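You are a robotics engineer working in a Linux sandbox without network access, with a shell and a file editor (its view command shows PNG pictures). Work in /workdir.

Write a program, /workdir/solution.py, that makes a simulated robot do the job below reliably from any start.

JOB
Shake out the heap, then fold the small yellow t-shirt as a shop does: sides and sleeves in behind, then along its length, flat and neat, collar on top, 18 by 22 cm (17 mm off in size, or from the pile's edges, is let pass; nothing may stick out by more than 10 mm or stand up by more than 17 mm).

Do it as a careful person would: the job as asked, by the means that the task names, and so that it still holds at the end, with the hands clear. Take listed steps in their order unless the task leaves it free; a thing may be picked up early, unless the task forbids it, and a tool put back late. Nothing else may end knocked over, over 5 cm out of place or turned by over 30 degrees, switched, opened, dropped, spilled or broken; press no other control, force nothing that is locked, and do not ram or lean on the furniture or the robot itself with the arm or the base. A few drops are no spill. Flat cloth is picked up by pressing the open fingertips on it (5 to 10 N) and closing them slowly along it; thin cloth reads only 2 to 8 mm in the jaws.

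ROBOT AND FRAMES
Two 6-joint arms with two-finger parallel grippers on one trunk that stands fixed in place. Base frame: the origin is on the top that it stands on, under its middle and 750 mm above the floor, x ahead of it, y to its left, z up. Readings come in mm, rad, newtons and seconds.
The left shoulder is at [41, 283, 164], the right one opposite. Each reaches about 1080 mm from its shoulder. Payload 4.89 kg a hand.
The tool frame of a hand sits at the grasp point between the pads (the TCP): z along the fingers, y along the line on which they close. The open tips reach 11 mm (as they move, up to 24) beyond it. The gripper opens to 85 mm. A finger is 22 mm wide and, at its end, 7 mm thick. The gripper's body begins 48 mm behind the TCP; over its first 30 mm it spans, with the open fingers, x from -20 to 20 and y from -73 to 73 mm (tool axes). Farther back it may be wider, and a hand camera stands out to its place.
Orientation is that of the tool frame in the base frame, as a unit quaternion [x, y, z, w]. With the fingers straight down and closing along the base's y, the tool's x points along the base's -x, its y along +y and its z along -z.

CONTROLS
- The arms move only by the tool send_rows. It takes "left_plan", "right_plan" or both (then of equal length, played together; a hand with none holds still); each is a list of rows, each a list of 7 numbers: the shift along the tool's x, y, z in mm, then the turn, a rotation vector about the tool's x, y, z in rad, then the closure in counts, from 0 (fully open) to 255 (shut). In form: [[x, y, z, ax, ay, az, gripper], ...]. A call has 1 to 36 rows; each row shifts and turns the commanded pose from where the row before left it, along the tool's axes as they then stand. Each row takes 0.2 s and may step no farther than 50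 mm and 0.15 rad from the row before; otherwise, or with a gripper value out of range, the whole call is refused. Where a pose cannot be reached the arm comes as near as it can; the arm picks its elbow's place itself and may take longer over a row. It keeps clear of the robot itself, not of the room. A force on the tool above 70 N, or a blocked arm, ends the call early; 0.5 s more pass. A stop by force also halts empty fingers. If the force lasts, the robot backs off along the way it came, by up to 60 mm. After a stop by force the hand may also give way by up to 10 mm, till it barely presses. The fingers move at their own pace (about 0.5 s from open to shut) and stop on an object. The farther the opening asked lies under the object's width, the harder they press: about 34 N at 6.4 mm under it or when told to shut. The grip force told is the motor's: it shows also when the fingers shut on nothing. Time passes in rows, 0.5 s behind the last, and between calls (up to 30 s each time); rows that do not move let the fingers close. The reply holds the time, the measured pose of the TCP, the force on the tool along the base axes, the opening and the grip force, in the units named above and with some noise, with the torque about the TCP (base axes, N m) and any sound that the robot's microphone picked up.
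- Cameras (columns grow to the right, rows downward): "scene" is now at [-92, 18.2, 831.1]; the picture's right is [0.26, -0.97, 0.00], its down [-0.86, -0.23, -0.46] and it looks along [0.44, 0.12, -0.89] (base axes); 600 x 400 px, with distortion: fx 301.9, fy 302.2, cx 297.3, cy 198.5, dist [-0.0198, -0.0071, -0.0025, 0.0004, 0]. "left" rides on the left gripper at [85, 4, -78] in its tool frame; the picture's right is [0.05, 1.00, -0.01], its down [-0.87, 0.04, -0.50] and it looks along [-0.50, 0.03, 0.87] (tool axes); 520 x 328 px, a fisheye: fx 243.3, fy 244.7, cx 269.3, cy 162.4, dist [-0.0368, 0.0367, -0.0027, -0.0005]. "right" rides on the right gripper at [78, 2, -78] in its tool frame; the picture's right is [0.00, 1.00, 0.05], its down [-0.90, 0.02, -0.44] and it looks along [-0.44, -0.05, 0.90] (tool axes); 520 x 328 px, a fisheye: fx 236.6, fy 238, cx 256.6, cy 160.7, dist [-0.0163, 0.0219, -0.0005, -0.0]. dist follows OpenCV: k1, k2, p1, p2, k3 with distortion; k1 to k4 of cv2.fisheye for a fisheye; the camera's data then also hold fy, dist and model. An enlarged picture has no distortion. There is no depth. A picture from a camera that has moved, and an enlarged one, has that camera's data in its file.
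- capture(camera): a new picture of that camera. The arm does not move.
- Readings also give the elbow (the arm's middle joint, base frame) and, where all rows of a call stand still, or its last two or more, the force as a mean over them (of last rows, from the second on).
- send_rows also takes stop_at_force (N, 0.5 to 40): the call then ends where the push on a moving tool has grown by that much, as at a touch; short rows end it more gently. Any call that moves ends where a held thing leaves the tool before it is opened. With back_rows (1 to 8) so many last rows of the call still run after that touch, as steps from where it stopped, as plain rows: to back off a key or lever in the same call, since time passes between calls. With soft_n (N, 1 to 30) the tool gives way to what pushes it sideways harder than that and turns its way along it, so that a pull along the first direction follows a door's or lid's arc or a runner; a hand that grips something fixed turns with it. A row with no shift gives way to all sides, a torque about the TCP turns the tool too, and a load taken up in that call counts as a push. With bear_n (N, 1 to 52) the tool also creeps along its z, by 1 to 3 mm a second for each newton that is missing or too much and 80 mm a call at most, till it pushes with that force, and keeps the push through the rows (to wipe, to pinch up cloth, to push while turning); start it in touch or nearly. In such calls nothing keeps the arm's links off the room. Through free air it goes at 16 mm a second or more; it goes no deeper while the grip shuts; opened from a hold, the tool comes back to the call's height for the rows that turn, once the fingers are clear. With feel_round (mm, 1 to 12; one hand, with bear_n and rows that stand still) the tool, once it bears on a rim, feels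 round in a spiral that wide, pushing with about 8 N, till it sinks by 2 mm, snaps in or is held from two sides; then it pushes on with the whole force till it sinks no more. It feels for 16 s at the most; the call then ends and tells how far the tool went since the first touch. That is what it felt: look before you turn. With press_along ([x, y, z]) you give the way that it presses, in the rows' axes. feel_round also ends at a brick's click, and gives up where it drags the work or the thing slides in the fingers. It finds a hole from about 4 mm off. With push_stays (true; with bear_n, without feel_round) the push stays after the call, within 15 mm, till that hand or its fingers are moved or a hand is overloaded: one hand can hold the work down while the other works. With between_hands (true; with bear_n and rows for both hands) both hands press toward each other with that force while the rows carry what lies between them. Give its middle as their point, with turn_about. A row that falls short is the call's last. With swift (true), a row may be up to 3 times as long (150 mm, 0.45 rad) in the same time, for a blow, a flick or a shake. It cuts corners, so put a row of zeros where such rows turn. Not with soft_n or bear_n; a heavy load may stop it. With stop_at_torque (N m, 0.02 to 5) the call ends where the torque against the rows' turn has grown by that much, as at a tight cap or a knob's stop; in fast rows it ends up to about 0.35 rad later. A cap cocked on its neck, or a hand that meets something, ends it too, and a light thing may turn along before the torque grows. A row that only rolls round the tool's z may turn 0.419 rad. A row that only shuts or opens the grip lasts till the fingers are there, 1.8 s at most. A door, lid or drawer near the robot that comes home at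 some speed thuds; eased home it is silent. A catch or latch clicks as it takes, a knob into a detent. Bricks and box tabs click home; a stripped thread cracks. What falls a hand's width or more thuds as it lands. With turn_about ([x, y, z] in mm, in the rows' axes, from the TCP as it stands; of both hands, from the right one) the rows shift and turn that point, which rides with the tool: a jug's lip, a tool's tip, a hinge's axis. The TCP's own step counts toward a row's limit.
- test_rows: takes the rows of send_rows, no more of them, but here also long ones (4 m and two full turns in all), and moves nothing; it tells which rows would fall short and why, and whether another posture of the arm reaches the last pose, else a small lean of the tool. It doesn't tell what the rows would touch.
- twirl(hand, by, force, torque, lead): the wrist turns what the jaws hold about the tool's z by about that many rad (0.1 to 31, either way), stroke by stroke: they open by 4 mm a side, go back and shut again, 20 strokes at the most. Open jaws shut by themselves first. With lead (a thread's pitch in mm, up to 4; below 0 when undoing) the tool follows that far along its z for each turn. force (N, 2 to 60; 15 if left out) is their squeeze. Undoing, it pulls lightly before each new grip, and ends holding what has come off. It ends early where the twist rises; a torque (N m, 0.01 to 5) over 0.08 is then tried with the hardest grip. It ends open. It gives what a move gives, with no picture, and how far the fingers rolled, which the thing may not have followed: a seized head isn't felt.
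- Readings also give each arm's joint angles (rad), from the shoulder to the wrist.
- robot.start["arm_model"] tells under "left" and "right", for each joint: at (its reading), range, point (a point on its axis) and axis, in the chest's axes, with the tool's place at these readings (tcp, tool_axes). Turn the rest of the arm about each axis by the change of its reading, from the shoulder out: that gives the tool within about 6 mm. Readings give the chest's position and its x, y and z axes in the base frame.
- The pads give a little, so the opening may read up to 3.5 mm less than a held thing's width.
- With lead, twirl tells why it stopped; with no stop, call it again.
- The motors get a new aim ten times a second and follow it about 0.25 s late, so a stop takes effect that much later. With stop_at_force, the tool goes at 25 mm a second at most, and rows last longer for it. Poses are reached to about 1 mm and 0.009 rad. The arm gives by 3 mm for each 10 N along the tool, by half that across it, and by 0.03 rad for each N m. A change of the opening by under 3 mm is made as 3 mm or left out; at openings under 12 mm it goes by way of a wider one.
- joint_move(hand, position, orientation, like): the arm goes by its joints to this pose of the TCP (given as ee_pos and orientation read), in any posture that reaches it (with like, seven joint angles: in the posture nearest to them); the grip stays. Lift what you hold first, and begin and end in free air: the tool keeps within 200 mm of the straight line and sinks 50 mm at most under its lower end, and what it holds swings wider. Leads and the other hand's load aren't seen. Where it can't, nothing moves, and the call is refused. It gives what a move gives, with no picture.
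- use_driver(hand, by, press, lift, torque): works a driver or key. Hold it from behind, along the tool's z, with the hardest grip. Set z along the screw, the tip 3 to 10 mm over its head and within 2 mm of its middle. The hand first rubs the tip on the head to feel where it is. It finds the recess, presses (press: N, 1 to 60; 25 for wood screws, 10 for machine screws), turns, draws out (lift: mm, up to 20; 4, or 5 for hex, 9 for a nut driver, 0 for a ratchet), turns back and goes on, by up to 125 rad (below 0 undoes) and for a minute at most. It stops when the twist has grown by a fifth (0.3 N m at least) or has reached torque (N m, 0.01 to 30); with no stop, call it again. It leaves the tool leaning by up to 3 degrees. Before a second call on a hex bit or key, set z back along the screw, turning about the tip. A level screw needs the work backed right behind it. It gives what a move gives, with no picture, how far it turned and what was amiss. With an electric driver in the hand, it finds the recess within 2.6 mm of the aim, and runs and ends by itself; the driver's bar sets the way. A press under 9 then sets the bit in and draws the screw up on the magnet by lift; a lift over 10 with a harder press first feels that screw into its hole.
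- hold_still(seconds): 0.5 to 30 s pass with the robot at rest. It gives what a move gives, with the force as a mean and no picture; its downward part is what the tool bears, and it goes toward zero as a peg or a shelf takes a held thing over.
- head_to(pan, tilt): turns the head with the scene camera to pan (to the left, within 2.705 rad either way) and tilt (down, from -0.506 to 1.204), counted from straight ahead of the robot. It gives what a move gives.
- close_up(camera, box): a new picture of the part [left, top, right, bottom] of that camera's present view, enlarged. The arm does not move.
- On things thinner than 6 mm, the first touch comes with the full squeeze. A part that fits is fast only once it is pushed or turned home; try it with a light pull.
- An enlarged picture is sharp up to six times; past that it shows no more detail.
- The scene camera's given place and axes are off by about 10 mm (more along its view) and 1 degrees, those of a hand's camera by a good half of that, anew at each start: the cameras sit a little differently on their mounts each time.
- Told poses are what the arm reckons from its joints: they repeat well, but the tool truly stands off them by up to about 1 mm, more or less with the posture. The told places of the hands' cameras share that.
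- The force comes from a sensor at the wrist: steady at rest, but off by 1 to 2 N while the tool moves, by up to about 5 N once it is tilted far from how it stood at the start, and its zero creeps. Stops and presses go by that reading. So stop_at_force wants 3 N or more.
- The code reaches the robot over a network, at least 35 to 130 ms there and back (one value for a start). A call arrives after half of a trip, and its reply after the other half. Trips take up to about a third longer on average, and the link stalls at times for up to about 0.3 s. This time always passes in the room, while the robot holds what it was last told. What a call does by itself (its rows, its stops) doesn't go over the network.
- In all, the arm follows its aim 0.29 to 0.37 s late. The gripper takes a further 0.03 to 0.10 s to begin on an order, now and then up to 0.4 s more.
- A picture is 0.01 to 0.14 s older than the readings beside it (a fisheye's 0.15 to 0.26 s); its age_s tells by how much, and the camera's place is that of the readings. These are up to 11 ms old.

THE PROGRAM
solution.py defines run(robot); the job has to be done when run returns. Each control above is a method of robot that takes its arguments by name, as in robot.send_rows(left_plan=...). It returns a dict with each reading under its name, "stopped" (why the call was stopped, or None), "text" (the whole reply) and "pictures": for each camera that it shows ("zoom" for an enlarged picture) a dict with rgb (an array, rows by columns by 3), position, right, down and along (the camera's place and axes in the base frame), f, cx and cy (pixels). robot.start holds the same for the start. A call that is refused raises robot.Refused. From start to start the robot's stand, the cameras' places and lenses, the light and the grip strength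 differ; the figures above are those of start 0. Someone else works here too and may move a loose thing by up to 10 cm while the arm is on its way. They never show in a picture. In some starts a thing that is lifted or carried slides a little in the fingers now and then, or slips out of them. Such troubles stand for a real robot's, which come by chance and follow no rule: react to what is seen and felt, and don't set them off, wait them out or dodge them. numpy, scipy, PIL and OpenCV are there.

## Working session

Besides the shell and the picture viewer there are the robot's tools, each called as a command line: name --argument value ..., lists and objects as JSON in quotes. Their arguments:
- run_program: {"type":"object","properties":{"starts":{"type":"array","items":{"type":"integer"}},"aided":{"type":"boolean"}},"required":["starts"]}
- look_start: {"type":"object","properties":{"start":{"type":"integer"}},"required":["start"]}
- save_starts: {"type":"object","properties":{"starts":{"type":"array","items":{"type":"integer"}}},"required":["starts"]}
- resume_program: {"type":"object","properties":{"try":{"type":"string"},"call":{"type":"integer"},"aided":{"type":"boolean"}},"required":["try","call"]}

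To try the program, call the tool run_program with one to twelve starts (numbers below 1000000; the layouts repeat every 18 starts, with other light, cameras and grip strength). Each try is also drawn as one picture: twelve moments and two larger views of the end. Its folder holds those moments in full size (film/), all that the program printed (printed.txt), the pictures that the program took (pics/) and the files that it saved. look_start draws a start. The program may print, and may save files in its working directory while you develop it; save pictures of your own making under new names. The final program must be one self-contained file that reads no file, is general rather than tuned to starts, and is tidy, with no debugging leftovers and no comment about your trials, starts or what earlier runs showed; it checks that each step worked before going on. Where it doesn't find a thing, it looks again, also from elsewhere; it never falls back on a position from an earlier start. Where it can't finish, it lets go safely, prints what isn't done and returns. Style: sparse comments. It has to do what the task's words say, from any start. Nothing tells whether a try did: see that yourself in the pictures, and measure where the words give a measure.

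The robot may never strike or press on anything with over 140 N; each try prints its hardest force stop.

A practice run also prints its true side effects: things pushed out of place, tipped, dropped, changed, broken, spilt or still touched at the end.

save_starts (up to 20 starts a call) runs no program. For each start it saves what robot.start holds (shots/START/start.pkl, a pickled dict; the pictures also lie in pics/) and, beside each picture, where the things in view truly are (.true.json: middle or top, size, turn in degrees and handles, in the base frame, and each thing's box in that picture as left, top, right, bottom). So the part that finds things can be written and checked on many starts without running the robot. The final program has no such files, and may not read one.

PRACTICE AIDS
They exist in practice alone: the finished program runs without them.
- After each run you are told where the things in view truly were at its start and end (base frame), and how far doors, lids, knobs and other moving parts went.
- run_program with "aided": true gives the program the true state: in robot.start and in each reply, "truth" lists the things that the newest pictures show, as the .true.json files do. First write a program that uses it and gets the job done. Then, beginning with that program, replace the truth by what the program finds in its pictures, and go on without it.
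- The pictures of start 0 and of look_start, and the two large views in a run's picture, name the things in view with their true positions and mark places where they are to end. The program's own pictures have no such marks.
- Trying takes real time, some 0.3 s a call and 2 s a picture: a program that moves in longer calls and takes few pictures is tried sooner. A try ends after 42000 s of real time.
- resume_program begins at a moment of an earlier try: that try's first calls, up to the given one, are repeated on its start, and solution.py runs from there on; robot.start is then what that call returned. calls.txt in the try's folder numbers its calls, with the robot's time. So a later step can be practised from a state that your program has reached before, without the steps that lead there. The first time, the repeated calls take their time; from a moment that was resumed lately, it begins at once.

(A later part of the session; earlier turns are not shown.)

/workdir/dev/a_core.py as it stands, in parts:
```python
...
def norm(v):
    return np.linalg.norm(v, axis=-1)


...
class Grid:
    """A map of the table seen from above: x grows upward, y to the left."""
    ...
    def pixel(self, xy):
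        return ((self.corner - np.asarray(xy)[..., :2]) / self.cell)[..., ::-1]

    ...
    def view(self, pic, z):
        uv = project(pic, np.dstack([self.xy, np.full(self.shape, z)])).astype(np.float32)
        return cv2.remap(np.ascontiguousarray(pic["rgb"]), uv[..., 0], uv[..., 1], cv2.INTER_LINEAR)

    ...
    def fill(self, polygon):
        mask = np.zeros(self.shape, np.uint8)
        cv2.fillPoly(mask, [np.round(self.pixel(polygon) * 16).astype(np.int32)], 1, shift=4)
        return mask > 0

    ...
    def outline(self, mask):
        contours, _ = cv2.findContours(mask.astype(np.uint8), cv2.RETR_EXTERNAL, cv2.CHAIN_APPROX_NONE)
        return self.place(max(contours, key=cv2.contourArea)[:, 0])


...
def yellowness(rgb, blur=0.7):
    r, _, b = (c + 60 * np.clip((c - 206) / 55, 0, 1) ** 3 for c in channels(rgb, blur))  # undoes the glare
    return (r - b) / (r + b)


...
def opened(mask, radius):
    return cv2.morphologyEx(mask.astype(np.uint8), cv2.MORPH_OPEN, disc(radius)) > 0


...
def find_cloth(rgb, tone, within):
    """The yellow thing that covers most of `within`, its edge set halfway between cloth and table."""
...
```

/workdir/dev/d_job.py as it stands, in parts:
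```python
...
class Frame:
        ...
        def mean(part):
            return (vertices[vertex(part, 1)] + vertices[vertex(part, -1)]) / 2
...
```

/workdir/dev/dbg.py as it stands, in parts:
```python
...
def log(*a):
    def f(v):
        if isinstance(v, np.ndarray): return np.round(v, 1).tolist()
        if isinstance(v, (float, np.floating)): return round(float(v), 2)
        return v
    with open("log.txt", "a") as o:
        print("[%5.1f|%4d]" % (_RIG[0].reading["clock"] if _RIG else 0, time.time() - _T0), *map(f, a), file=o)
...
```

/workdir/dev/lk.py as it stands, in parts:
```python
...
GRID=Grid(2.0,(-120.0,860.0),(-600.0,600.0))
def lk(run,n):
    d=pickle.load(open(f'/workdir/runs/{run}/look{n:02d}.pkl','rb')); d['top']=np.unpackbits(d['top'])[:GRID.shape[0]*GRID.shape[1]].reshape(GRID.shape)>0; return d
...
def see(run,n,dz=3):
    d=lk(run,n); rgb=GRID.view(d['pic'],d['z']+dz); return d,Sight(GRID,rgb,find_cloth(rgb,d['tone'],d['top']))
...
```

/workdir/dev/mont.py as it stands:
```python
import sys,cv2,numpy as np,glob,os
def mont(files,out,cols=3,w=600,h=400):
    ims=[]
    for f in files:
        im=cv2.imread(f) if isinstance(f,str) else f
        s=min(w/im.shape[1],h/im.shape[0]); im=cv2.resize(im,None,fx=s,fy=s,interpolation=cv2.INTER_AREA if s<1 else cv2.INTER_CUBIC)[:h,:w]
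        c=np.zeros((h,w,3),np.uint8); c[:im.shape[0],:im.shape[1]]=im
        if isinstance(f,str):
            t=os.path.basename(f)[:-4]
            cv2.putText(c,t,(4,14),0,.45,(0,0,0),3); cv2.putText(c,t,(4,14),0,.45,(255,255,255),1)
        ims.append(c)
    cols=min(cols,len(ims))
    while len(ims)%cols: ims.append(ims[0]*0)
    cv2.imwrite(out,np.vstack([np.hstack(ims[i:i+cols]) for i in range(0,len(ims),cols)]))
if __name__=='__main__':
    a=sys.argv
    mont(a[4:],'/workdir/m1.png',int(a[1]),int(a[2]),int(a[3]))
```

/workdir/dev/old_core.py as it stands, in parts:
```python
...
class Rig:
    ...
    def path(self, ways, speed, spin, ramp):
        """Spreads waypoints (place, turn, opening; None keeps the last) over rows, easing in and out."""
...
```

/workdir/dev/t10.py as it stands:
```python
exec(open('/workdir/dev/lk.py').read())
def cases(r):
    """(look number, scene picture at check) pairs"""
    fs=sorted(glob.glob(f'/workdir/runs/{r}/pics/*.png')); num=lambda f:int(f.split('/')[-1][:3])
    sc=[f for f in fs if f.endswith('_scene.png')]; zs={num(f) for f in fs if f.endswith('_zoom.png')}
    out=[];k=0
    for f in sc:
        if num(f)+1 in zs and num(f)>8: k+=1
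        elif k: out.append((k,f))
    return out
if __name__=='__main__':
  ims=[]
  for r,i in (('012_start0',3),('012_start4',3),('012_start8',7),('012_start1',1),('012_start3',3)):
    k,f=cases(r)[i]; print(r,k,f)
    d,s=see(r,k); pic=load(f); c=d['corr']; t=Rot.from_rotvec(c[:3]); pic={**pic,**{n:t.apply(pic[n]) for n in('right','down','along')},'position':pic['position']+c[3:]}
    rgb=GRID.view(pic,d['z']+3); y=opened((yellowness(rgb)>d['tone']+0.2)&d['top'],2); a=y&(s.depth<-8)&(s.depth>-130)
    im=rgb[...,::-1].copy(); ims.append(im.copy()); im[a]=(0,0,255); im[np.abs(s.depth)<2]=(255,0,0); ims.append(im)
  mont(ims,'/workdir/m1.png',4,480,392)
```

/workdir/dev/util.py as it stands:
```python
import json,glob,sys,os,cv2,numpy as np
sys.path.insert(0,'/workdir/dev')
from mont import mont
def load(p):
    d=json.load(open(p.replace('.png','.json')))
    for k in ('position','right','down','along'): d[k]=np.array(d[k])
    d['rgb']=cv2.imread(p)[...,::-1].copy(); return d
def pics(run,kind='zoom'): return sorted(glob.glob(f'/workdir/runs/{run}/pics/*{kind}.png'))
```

View /workdir/m1.png

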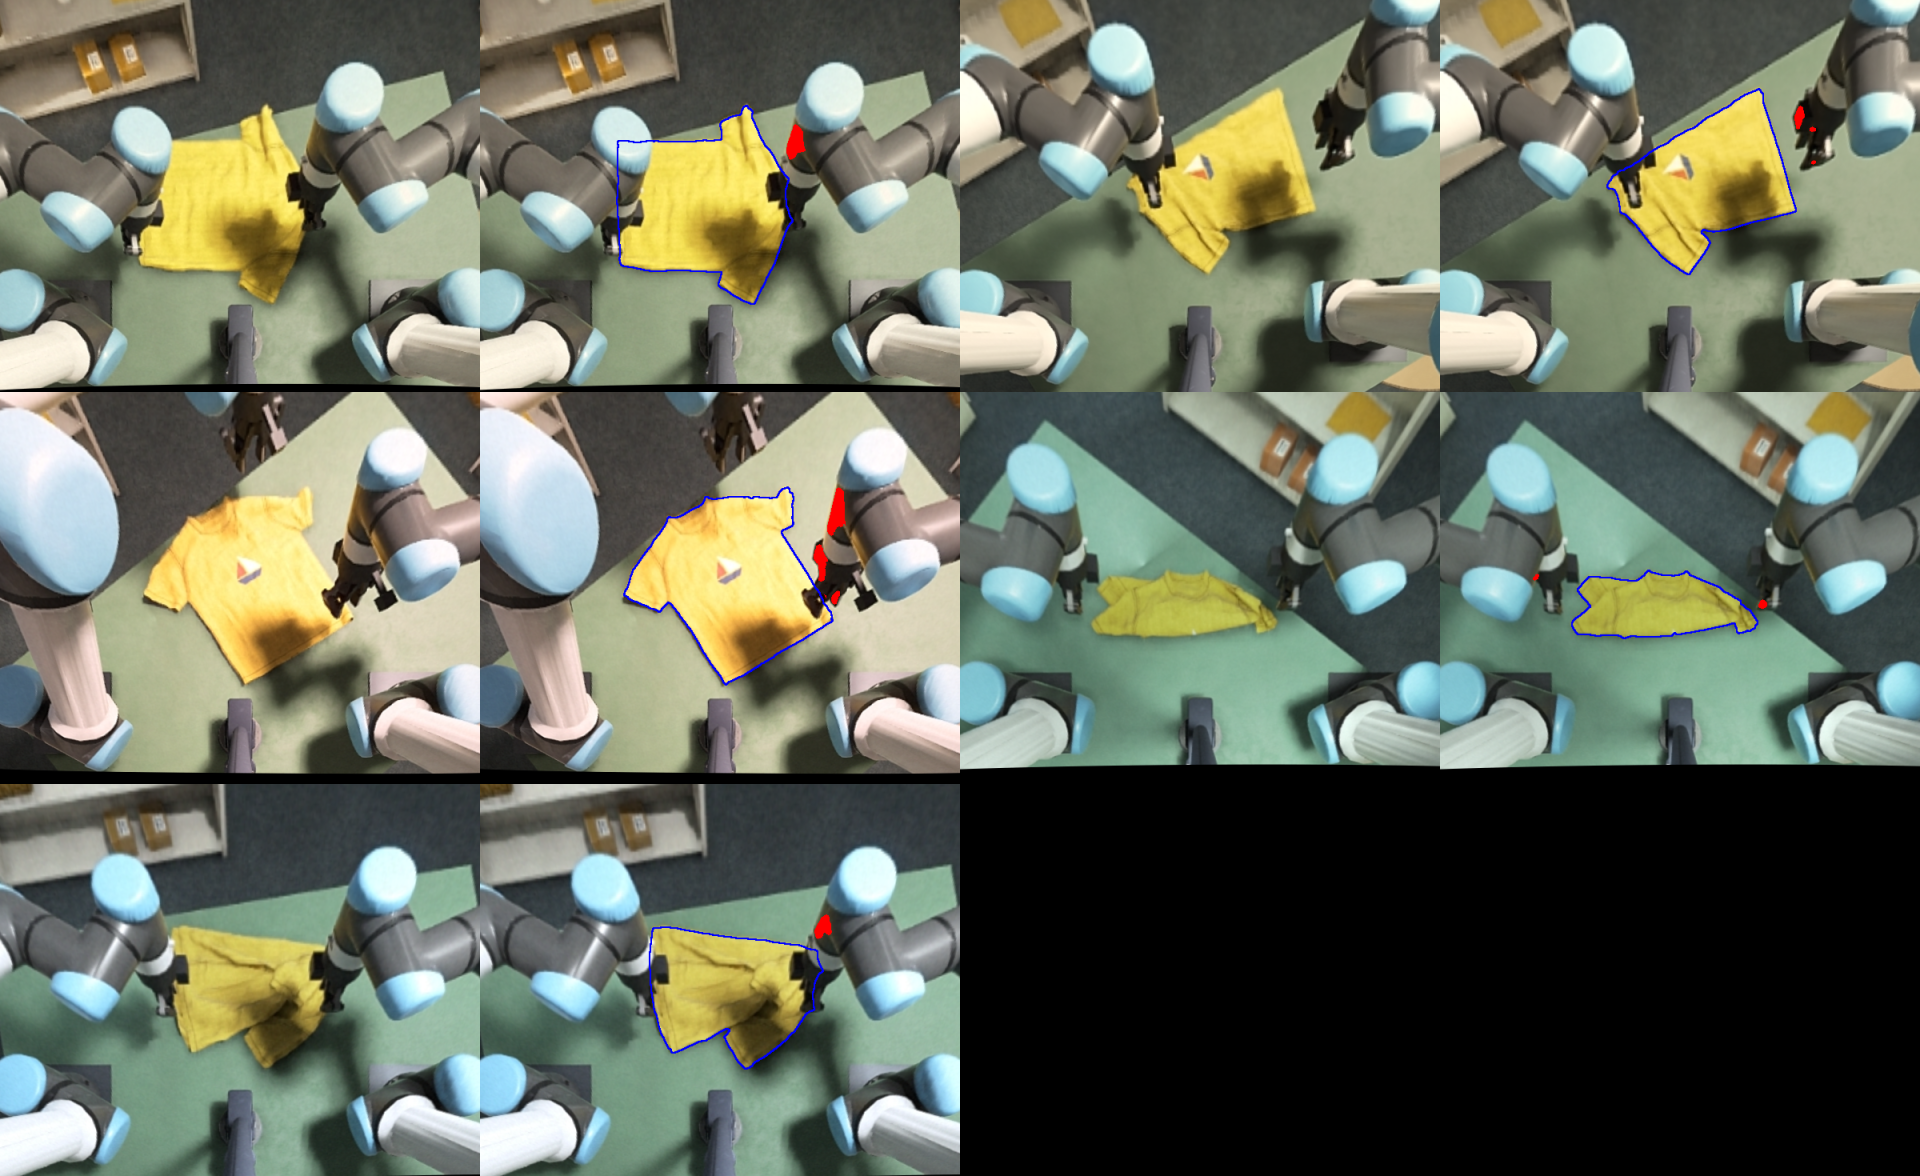

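```bash
cd /workdir && cat > dev/t11.py <<'EOF'
exec(open('/workdir/dev/t10.py').read().split("if __name__")[0])
for n in (0,1,2,3,4,6,8,9,11,14):
  r=f'012_start{n}'; o=[]
  for k,f in cases(r):
    try: d,s=see(r,k)
    except Exception: continue
    pic=load(f); c=d['corr']; t=Rot.from_rotvec(c[:3]); pic={**pic,**{n:t.apply(pic[n]) for n in('right','down','along')},'position':pic['position']+c[3:]}
    rgb=GRID.view(pic,d['z']+3)
    lit=rgb[...,0]>0.6*np.median(s.rgb[s.mask,0])
    y=opened((yellowness(rgb)>d['tone']+0.2)&d['top']&lit,2)
    o.append((int((y&(s.depth<-8)&(s.depth>-130)).sum()*4),int((np.roll(y,12,0)&(s.depth<-8)&(s.depth>-130)).sum()*4)))
  print(n,o)
EOF
python dev/t11.py
cat > dev/rel2.py <<'EOF'
exec(open('/workdir/dev/lk.py').read())
def texture(rgb):
    grey = np.log(rgb.astype(np.float32).sum(2) + 30)
    fine = cv2.GaussianBlur(grey, (0, 0), 0.8) - cv2.GaussianBlur(grey, (0, 0), 8)
    fine /= np.sqrt(cv2.GaussianBlur(fine * fine, (0, 0), 10) + 1e-5)
    return np.clip(128 + 45 * fine, 0, 255).astype(np.uint8)
def packet(pics, middle, z):
    LEVEL=15
    box = [(c - 170, c + 170) for c in middle]
    fine, grid = Grid(0.5, *box), Grid(2.0, *box)
    rgb = fine.view(pics[1], z + LEVEL)
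    rgb2 = cv2.blur(rgb,(3,3))[::4, ::4]
    reach = norm(grid.xy - middle)
    tone = np.median(yellowness(rgb2)[(reach > 150) & rgb2.any(2)])
    mask = find_cloth(rgb2, tone, reach < 150)
    eye = pics[1]["position"]
    dis = cv2.DISOpticalFlow_create(2); dis.setFinestScale(0); dis.setPatchSize(16); dis.setPatchStride(4)
    maps=[]
    depth=grid.depth(mask)
    for pic in pics[::2]:
        other=fine.view(pic, z + LEVEL)
        flow = -dis.calc(texture(rgb), texture(other), None)[::4, ::4, ::-1] * fine.cell
        base = (eye - pic["position"])[:2]
        s = flow @ base / (base @ base)
        h = LEVEL + (eye[2] - z - LEVEL) * s / (1 + s)
        bare = (depth < -12) & (depth > -45) & (grid.depth((rgb.any(2) & other.any(2))[::4, ::4]) > 10)
        A = np.dstack([grid.xy - middle, np.ones(grid.shape)])
        c = least_squares(lambda c: A[bare] @ c - h[bare], [0, 0, np.median(h[bare])], loss="cauchy").x
        print(np.round(c,3), np.round(np.percentile(A[bare]@c-h[bare],[10,50,90]),1),end=' ')
        maps.append(h - A @ c)
    return grid,rgb,mask,depth,maps
ims=[]
for a in sys.argv[1:]:
    r,n=a.split(':'); d=pickle.load(open(f'/workdir/runs/{r}/relief{int(n):02d}.pkl','rb'))
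    grid,rgb,mask,depth,maps=packet(d['pics'],d['middle'],d['z'])
    col=lambda h,lo,hi:cv2.applyColorMap(np.clip((h-lo)/(hi-lo)*255,0,255).astype(np.uint8),cv2.COLORMAP_TURBO)
    im=rgb[...,::-1].copy(); ring=grid.outline(mask); rect=cv2.minAreaRect(ring.astype(np.float32))
    cv2.polylines(im,[(grid.pixel(ring)*4).astype(np.int32)],True,(255,0,0),1); cv2.polylines(im,[(grid.pixel(cv2.boxPoints(rect))*4).astype(np.int32)],True,(0,0,255),1)
    h=np.mean(maps,0)
    print(a,np.round(rect[1])+2,'median %.1f max %.1f / %.1f'%(np.median(h[mask]),h[depth>3].max(),np.min(maps,0)[depth>3].max()),'z',d['z'])
    ims+=[im,col(maps[0],-5,45),col(maps[1],-5,45)]
mont(ims,'/workdir/m1.png',6,320,320)
EOF
python dev/rel2.py 012_start{6,9,11,14}:{2,3}; for n in 6 9 11 14; do grep truth runs/012_start$n/log.txt | tail -2 | cut -c1-150; done
```

```text
0 [(0, 1980), (0, 4492), (0, 4484), (0, 4168), (0, 2868), (0, 4636), (0, 4124), (0, 4284), (0, 2920), (0, 4608)]
1 [(0, 2184), (0, 6992), (0, 6976), (0, 3912), (0, 5532), (0, 6100), (0, 5888), (0, 5548), (0, 5444), (0, 5712)]
2 [(0, 2892), (0, 4192), (0, 4860), (0, 4904), (0, 4844), (0, 4984), (0, 4712), (0, 5276), (0, 5236), (0, 2360)]
3 [(0, 2352), (0, 4228), (0, 3064), (0, 2748), (0, 1868), (0, 3424), (0, 4528), (0, 4548), (0, 4600), (0, 3820)]
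4 [(0, 1580), (0, 5480), (0, 5080), (0, 3748), (0, 3880), (0, 3804), (0, 3800), (0, 3804), (0, 3792), (0, 3824)]
6 [(0, 1660), (0, 4912), (0, 4304), (0, 3664), (0, 5192), (0, 4116), (0, 1012), (0, 568)]
8 [(0, 940), (0, 4500), (0, 4232), (0, 6240), (0, 4728), (348, 5756), (0, 4740), (0, 4756), (0, 4848), (0, 4788)]
9 [(0, 1840), (0, 4692), (0, 4332), (0, 2940), (0, 644)]
11 [(0, 2368), (0, 4740), (0, 5888), (0, 5912), (0, 4196), (0, 1876)]
14 [(0, 2788), (0, 5776), (0, 5508), (0, 4672), (0, 5804), (0, 5360)]
[-0.06   0.061 -3.549] [-43.2  -1.4   9.3] [-1.200e-02 -1.000e-03  2.938e+00] [-19.5  -0.6   6.3] 012_start6:2 [191. 226.] median 22.5 max 38.5 / 33.6 z -7.64997601403179
[-0.02   0.049  3.808] [-19.6   0.1  28.3] [-0.019  0.028  4.639] [-13.8  -0.4   6.6] 012_start6:3 [191. 228.] median 20.4 max 32.0 / 31.4 z -7.64997601403179
[-0.021 -0.012 -5.123] [-36.3  -1.7   7.1] [0.014 0.01  2.033] [-25.1  -0.7   7.3] 012_start9:2 [220. 193.] median 31.8 max 46.2 / 45.8 z -4.649831936481618
[ 2.500e-02  1.000e-03 -2.173e+00] [-21.2  -0.5  11.9] [0.011 0.018 8.195] [-14.3  -0.2   8.8] 012_start9:3 [220. 192.] median 23.5 max 39.6 / 39.3 z -4.649831936481618
[-0.016  0.011 -8.631] [-28.3  -2.3   9.3] [ 0.028  0.006 -0.136] [-22.2  -1.2   6.4] 012_start11:2 [221. 203.] median 30.1 max 50.9 / 49.1 z -6.849856071716365
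[-3.0000e-03 -5.0000e-03 -1.6355e+01] [-30.3  -1.5   7.9] [0.032 0.017 6.479] [-23.6  -1.    8.9] 012_start11:3 [225. 203.] median 25.7 max 47.0 / 43.7 z -6.849856071716365
[ 0.024  0.022 -9.895] [-10.6  -0.4   6.2] [ 0.038  0.025 -0.472] [-10.7  -0.4   5.2] 012_start14:2 [203. 203.] median 31.7 max 49.0 / 46.4 z -0.049880110538085276
[ 6.5000e-02 -6.0000e-03 -1.9684e+01] [-12.6  -0.6   6.9] [ 0.034  0.033 -2.748] [-9.4 -0.3  5. ] 012_start14:3 [207. 197.] median 27.3 max 43.4 / 42.1 z -0.049880110538085276
[181.9|2434] truth [[552,-223,6],[494,-283,0],[488,-134,12],[433,-181,-3]] [505,-238,-2] 0.27 top 26.0 [445.0, -165.0, 4.0] 
[209.1|2552] truth [[552,-224,6],[493,-283,0],[487,-133,12],[433,-181,-2]] [505,-236,-2] 0.28 top 22.0 [444.0, -165.0, 3.0] 
[131.9|1673] truth [[492,115,11],[562,74,3],[404,-2,24],[450,45,4]] [526,77,1] 0.27 top 34.0 [460.0, 1.0, 10.0] 
[161.6|1802] truth [[490,114,12],[561,74,3],[402,-7,14],[450,43,5]] [520,75,1] 0.28 top 29.0 [458.0, -1.0, 7.0] 
[150.1|1920] truth [[540,243,1],[564,176,5],[438,170,-2],[482,128,14]] [531,223,7] 0.27 top 38.0 [448.0, 167.0, 7.0] 
[177.6|2050] truth [[540,243,2],[564,176,5],[438,170,-2],[482,128,12]] [529,224,8] 0.28 top 35.0 [447.0, 167.0, 5.0] 
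[157.9|2042] truth [[306,-67,10],[235,32,9],[321,53,9],[321,111,10]] [273,-14,7] 0.27 top 42.0 [320.0, 70.0, 15.0] 
[186.8|2199] truth [[305,-67,9],[235,32,9],[321,53,10],[322,109,9]] [276,-13,7] 0.28 top 36.0 [320.0, 71.0, 13.0] 
```

View /workdir/m1.png

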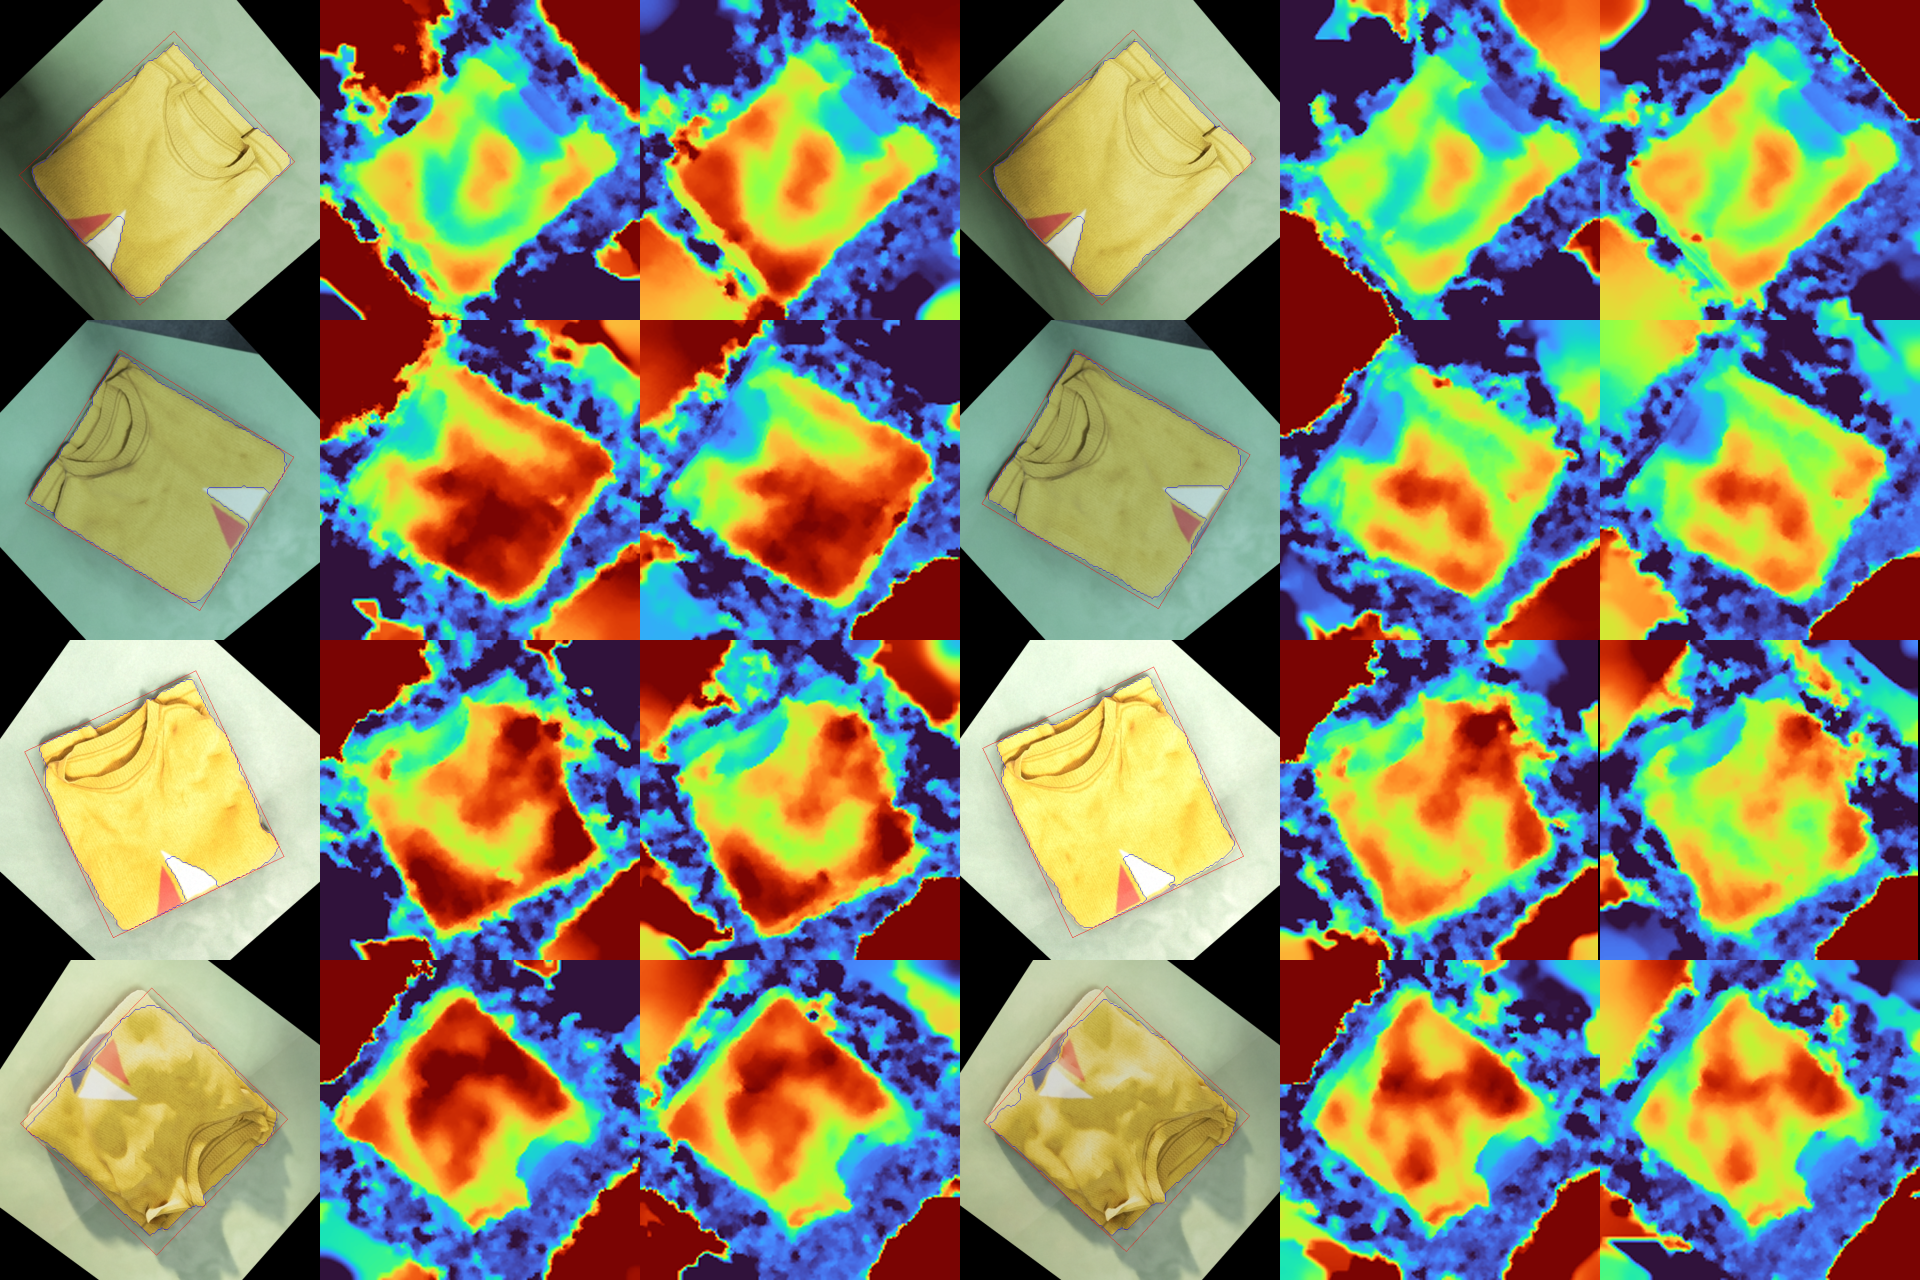

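```bash
cd /workdir && cat > dev/rel3.py <<'EOF'
exec(open('/workdir/dev/lk.py').read())
ims=[]
for a in sys.argv[1:]:
    r,n=a.split(':'); d=pickle.load(open(f'/workdir/runs/{r}/relief{int(n):02d}.pkl','rb'))
    k=len(glob.glob(f'/workdir/runs/{r}/look*.pkl'))-(n=='2'); _,s=see(r,k,10)
    grid=Grid(1.0,*[(c-170,c+170) for c in d['middle']]); rgb=grid.view(d['pics'][1],d['z']+12)
    depth=grid.depth(grid.fill(cv2.convexHull(s.ring.astype(np.float32))[:,0]))
    lab=np.select([depth>14,depth>0,depth>-18],[cv2.GC_FGD,cv2.GC_PR_FGD,cv2.GC_PR_BGD],cv2.GC_BGD).astype(np.uint8)
    t=time.time(); cv2.grabCut(cv2.GaussianBlur(rgb,(0,0),0.7),lab,None,np.zeros((1,65)),np.zeros((1,65)),4,cv2.GC_INIT_WITH_MASK)
    mask=opened(lab&1,2); ring=grid.outline(mask); rect=cv2.minAreaRect(ring.astype(np.float32)); print(a,np.round(rect[1])+1,time.time()-t)
    im=cv2.resize(rgb[...,::-1],None,fx=2,fy=2)
    cv2.polylines(im,[(grid.pixel(ring)*2+.5).astype(np.int32)],True,(255,0,0),1); cv2.polylines(im,[(grid.pixel(s.ring)*2).astype(np.int32)],True,(0,0,255),1); ims.append(im)
mont(ims,'/workdir/m1.png',4,480,480)
EOF
python dev/rel3.py 012_start{6,9,11,14}:{2,3}
```

```text
012_start6:2 [191. 228.] 0.1327989101409912
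012_start6:3 [192. 230.] 0.11790847778320312
012_start9:2 [221. 195.] 0.13755226135253906
012_start9:3 [222. 194.] 0.13928580284118652
012_start11:2 [222. 205.] 0.13856077194213867
012_start11:3 [225. 205.] 0.14581537246704102
012_start14:2 [220. 199.] 0.13830828666687012
012_start14:3 [220. 198.] 0.14152050018310547
```

View /workdir/m1.png

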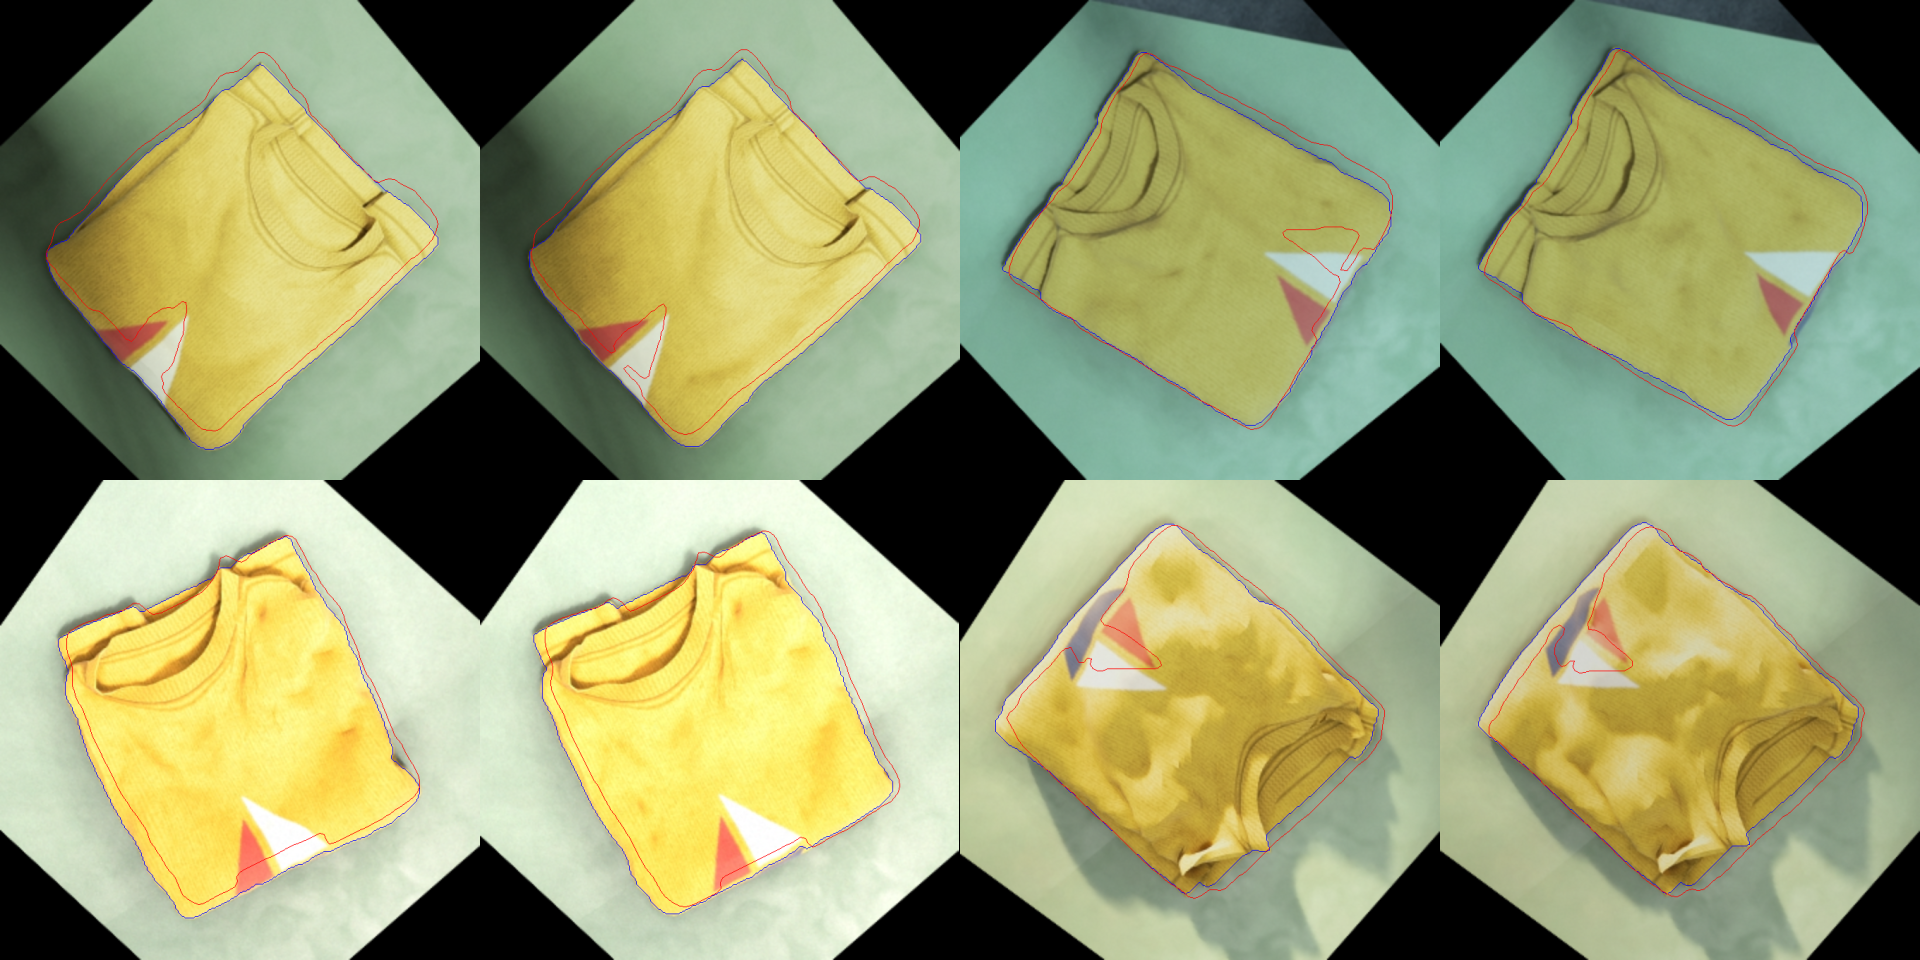

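```bash
cd /workdir && for n in 11 14 9; do ls runs/012_start$n/pics/*.png | tail -32 | xargs -n1 basename | tr '\n' ' '; echo; done; python - <<'EOF'
import glob,sys,pickle
sys.path.insert(0,'/workdir/dev')
from mont import mont
out=[]
for n in (11,14,9):
    fs=sorted(glob.glob(f'/workdir/runs/012_start{n}/pics/*.png'))
    i=[k for k,f in enumerate(fs) if f.endswith('left.png') and k>4]
    z=[f for f in fs[i[0]:] if 'zoom' in f]
    out+=[z[0],fs[i[1]],fs[i[1]+1],z[1]]
mont(out,'/workdir/m1.png',4,480,340)
EOF
```

```text
080_scene.png 081_zoom.png 083_scene.png 086_left.png 087_right.png 090_left.png 091_right.png 093_scene.png 094_zoom.png 096_left.png 097_zoom.png 099_zoom.png 101_zoom.png 105_scene.png 108_left.png 109_right.png 112_left.png 113_right.png 115_scene.png 116_zoom.png 118_left.png 119_zoom.png 121_zoom.png 123_zoom.png 127_left.png 130_right.png 138_scene.png 139_zoom.png 141_left.png 142_zoom.png 144_zoom.png 146_zoom.png 
080_scene.png 081_zoom.png 083_scene.png 086_left.png 087_right.png 090_left.png 091_right.png 093_scene.png 094_zoom.png 096_left.png 097_zoom.png 099_zoom.png 101_zoom.png 105_scene.png 108_left.png 109_right.png 112_left.png 113_right.png 115_scene.png 116_zoom.png 118_left.png 119_zoom.png 121_zoom.png 123_zoom.png 127_left.png 130_right.png 138_scene.png 139_zoom.png 141_left.png 142_zoom.png 144_zoom.png 146_zoom.png 
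065_scene.png 066_zoom.png 068_scene.png 071_left.png 072_right.png 075_left.png 076_right.png 078_scene.png 079_zoom.png 081_right.png 082_zoom.png 084_zoom.png 086_zoom.png 090_scene.png 093_left.png 094_right.png 097_left.png 098_right.png 100_scene.png 101_zoom.png 103_left.png 104_zoom.png 106_zoom.png 108_zoom.png 112_left.png 116_right.png 123_scene.png 124_zoom.png 126_left.png 127_zoom.png 129_zoom.png 131_zoom.png 
```

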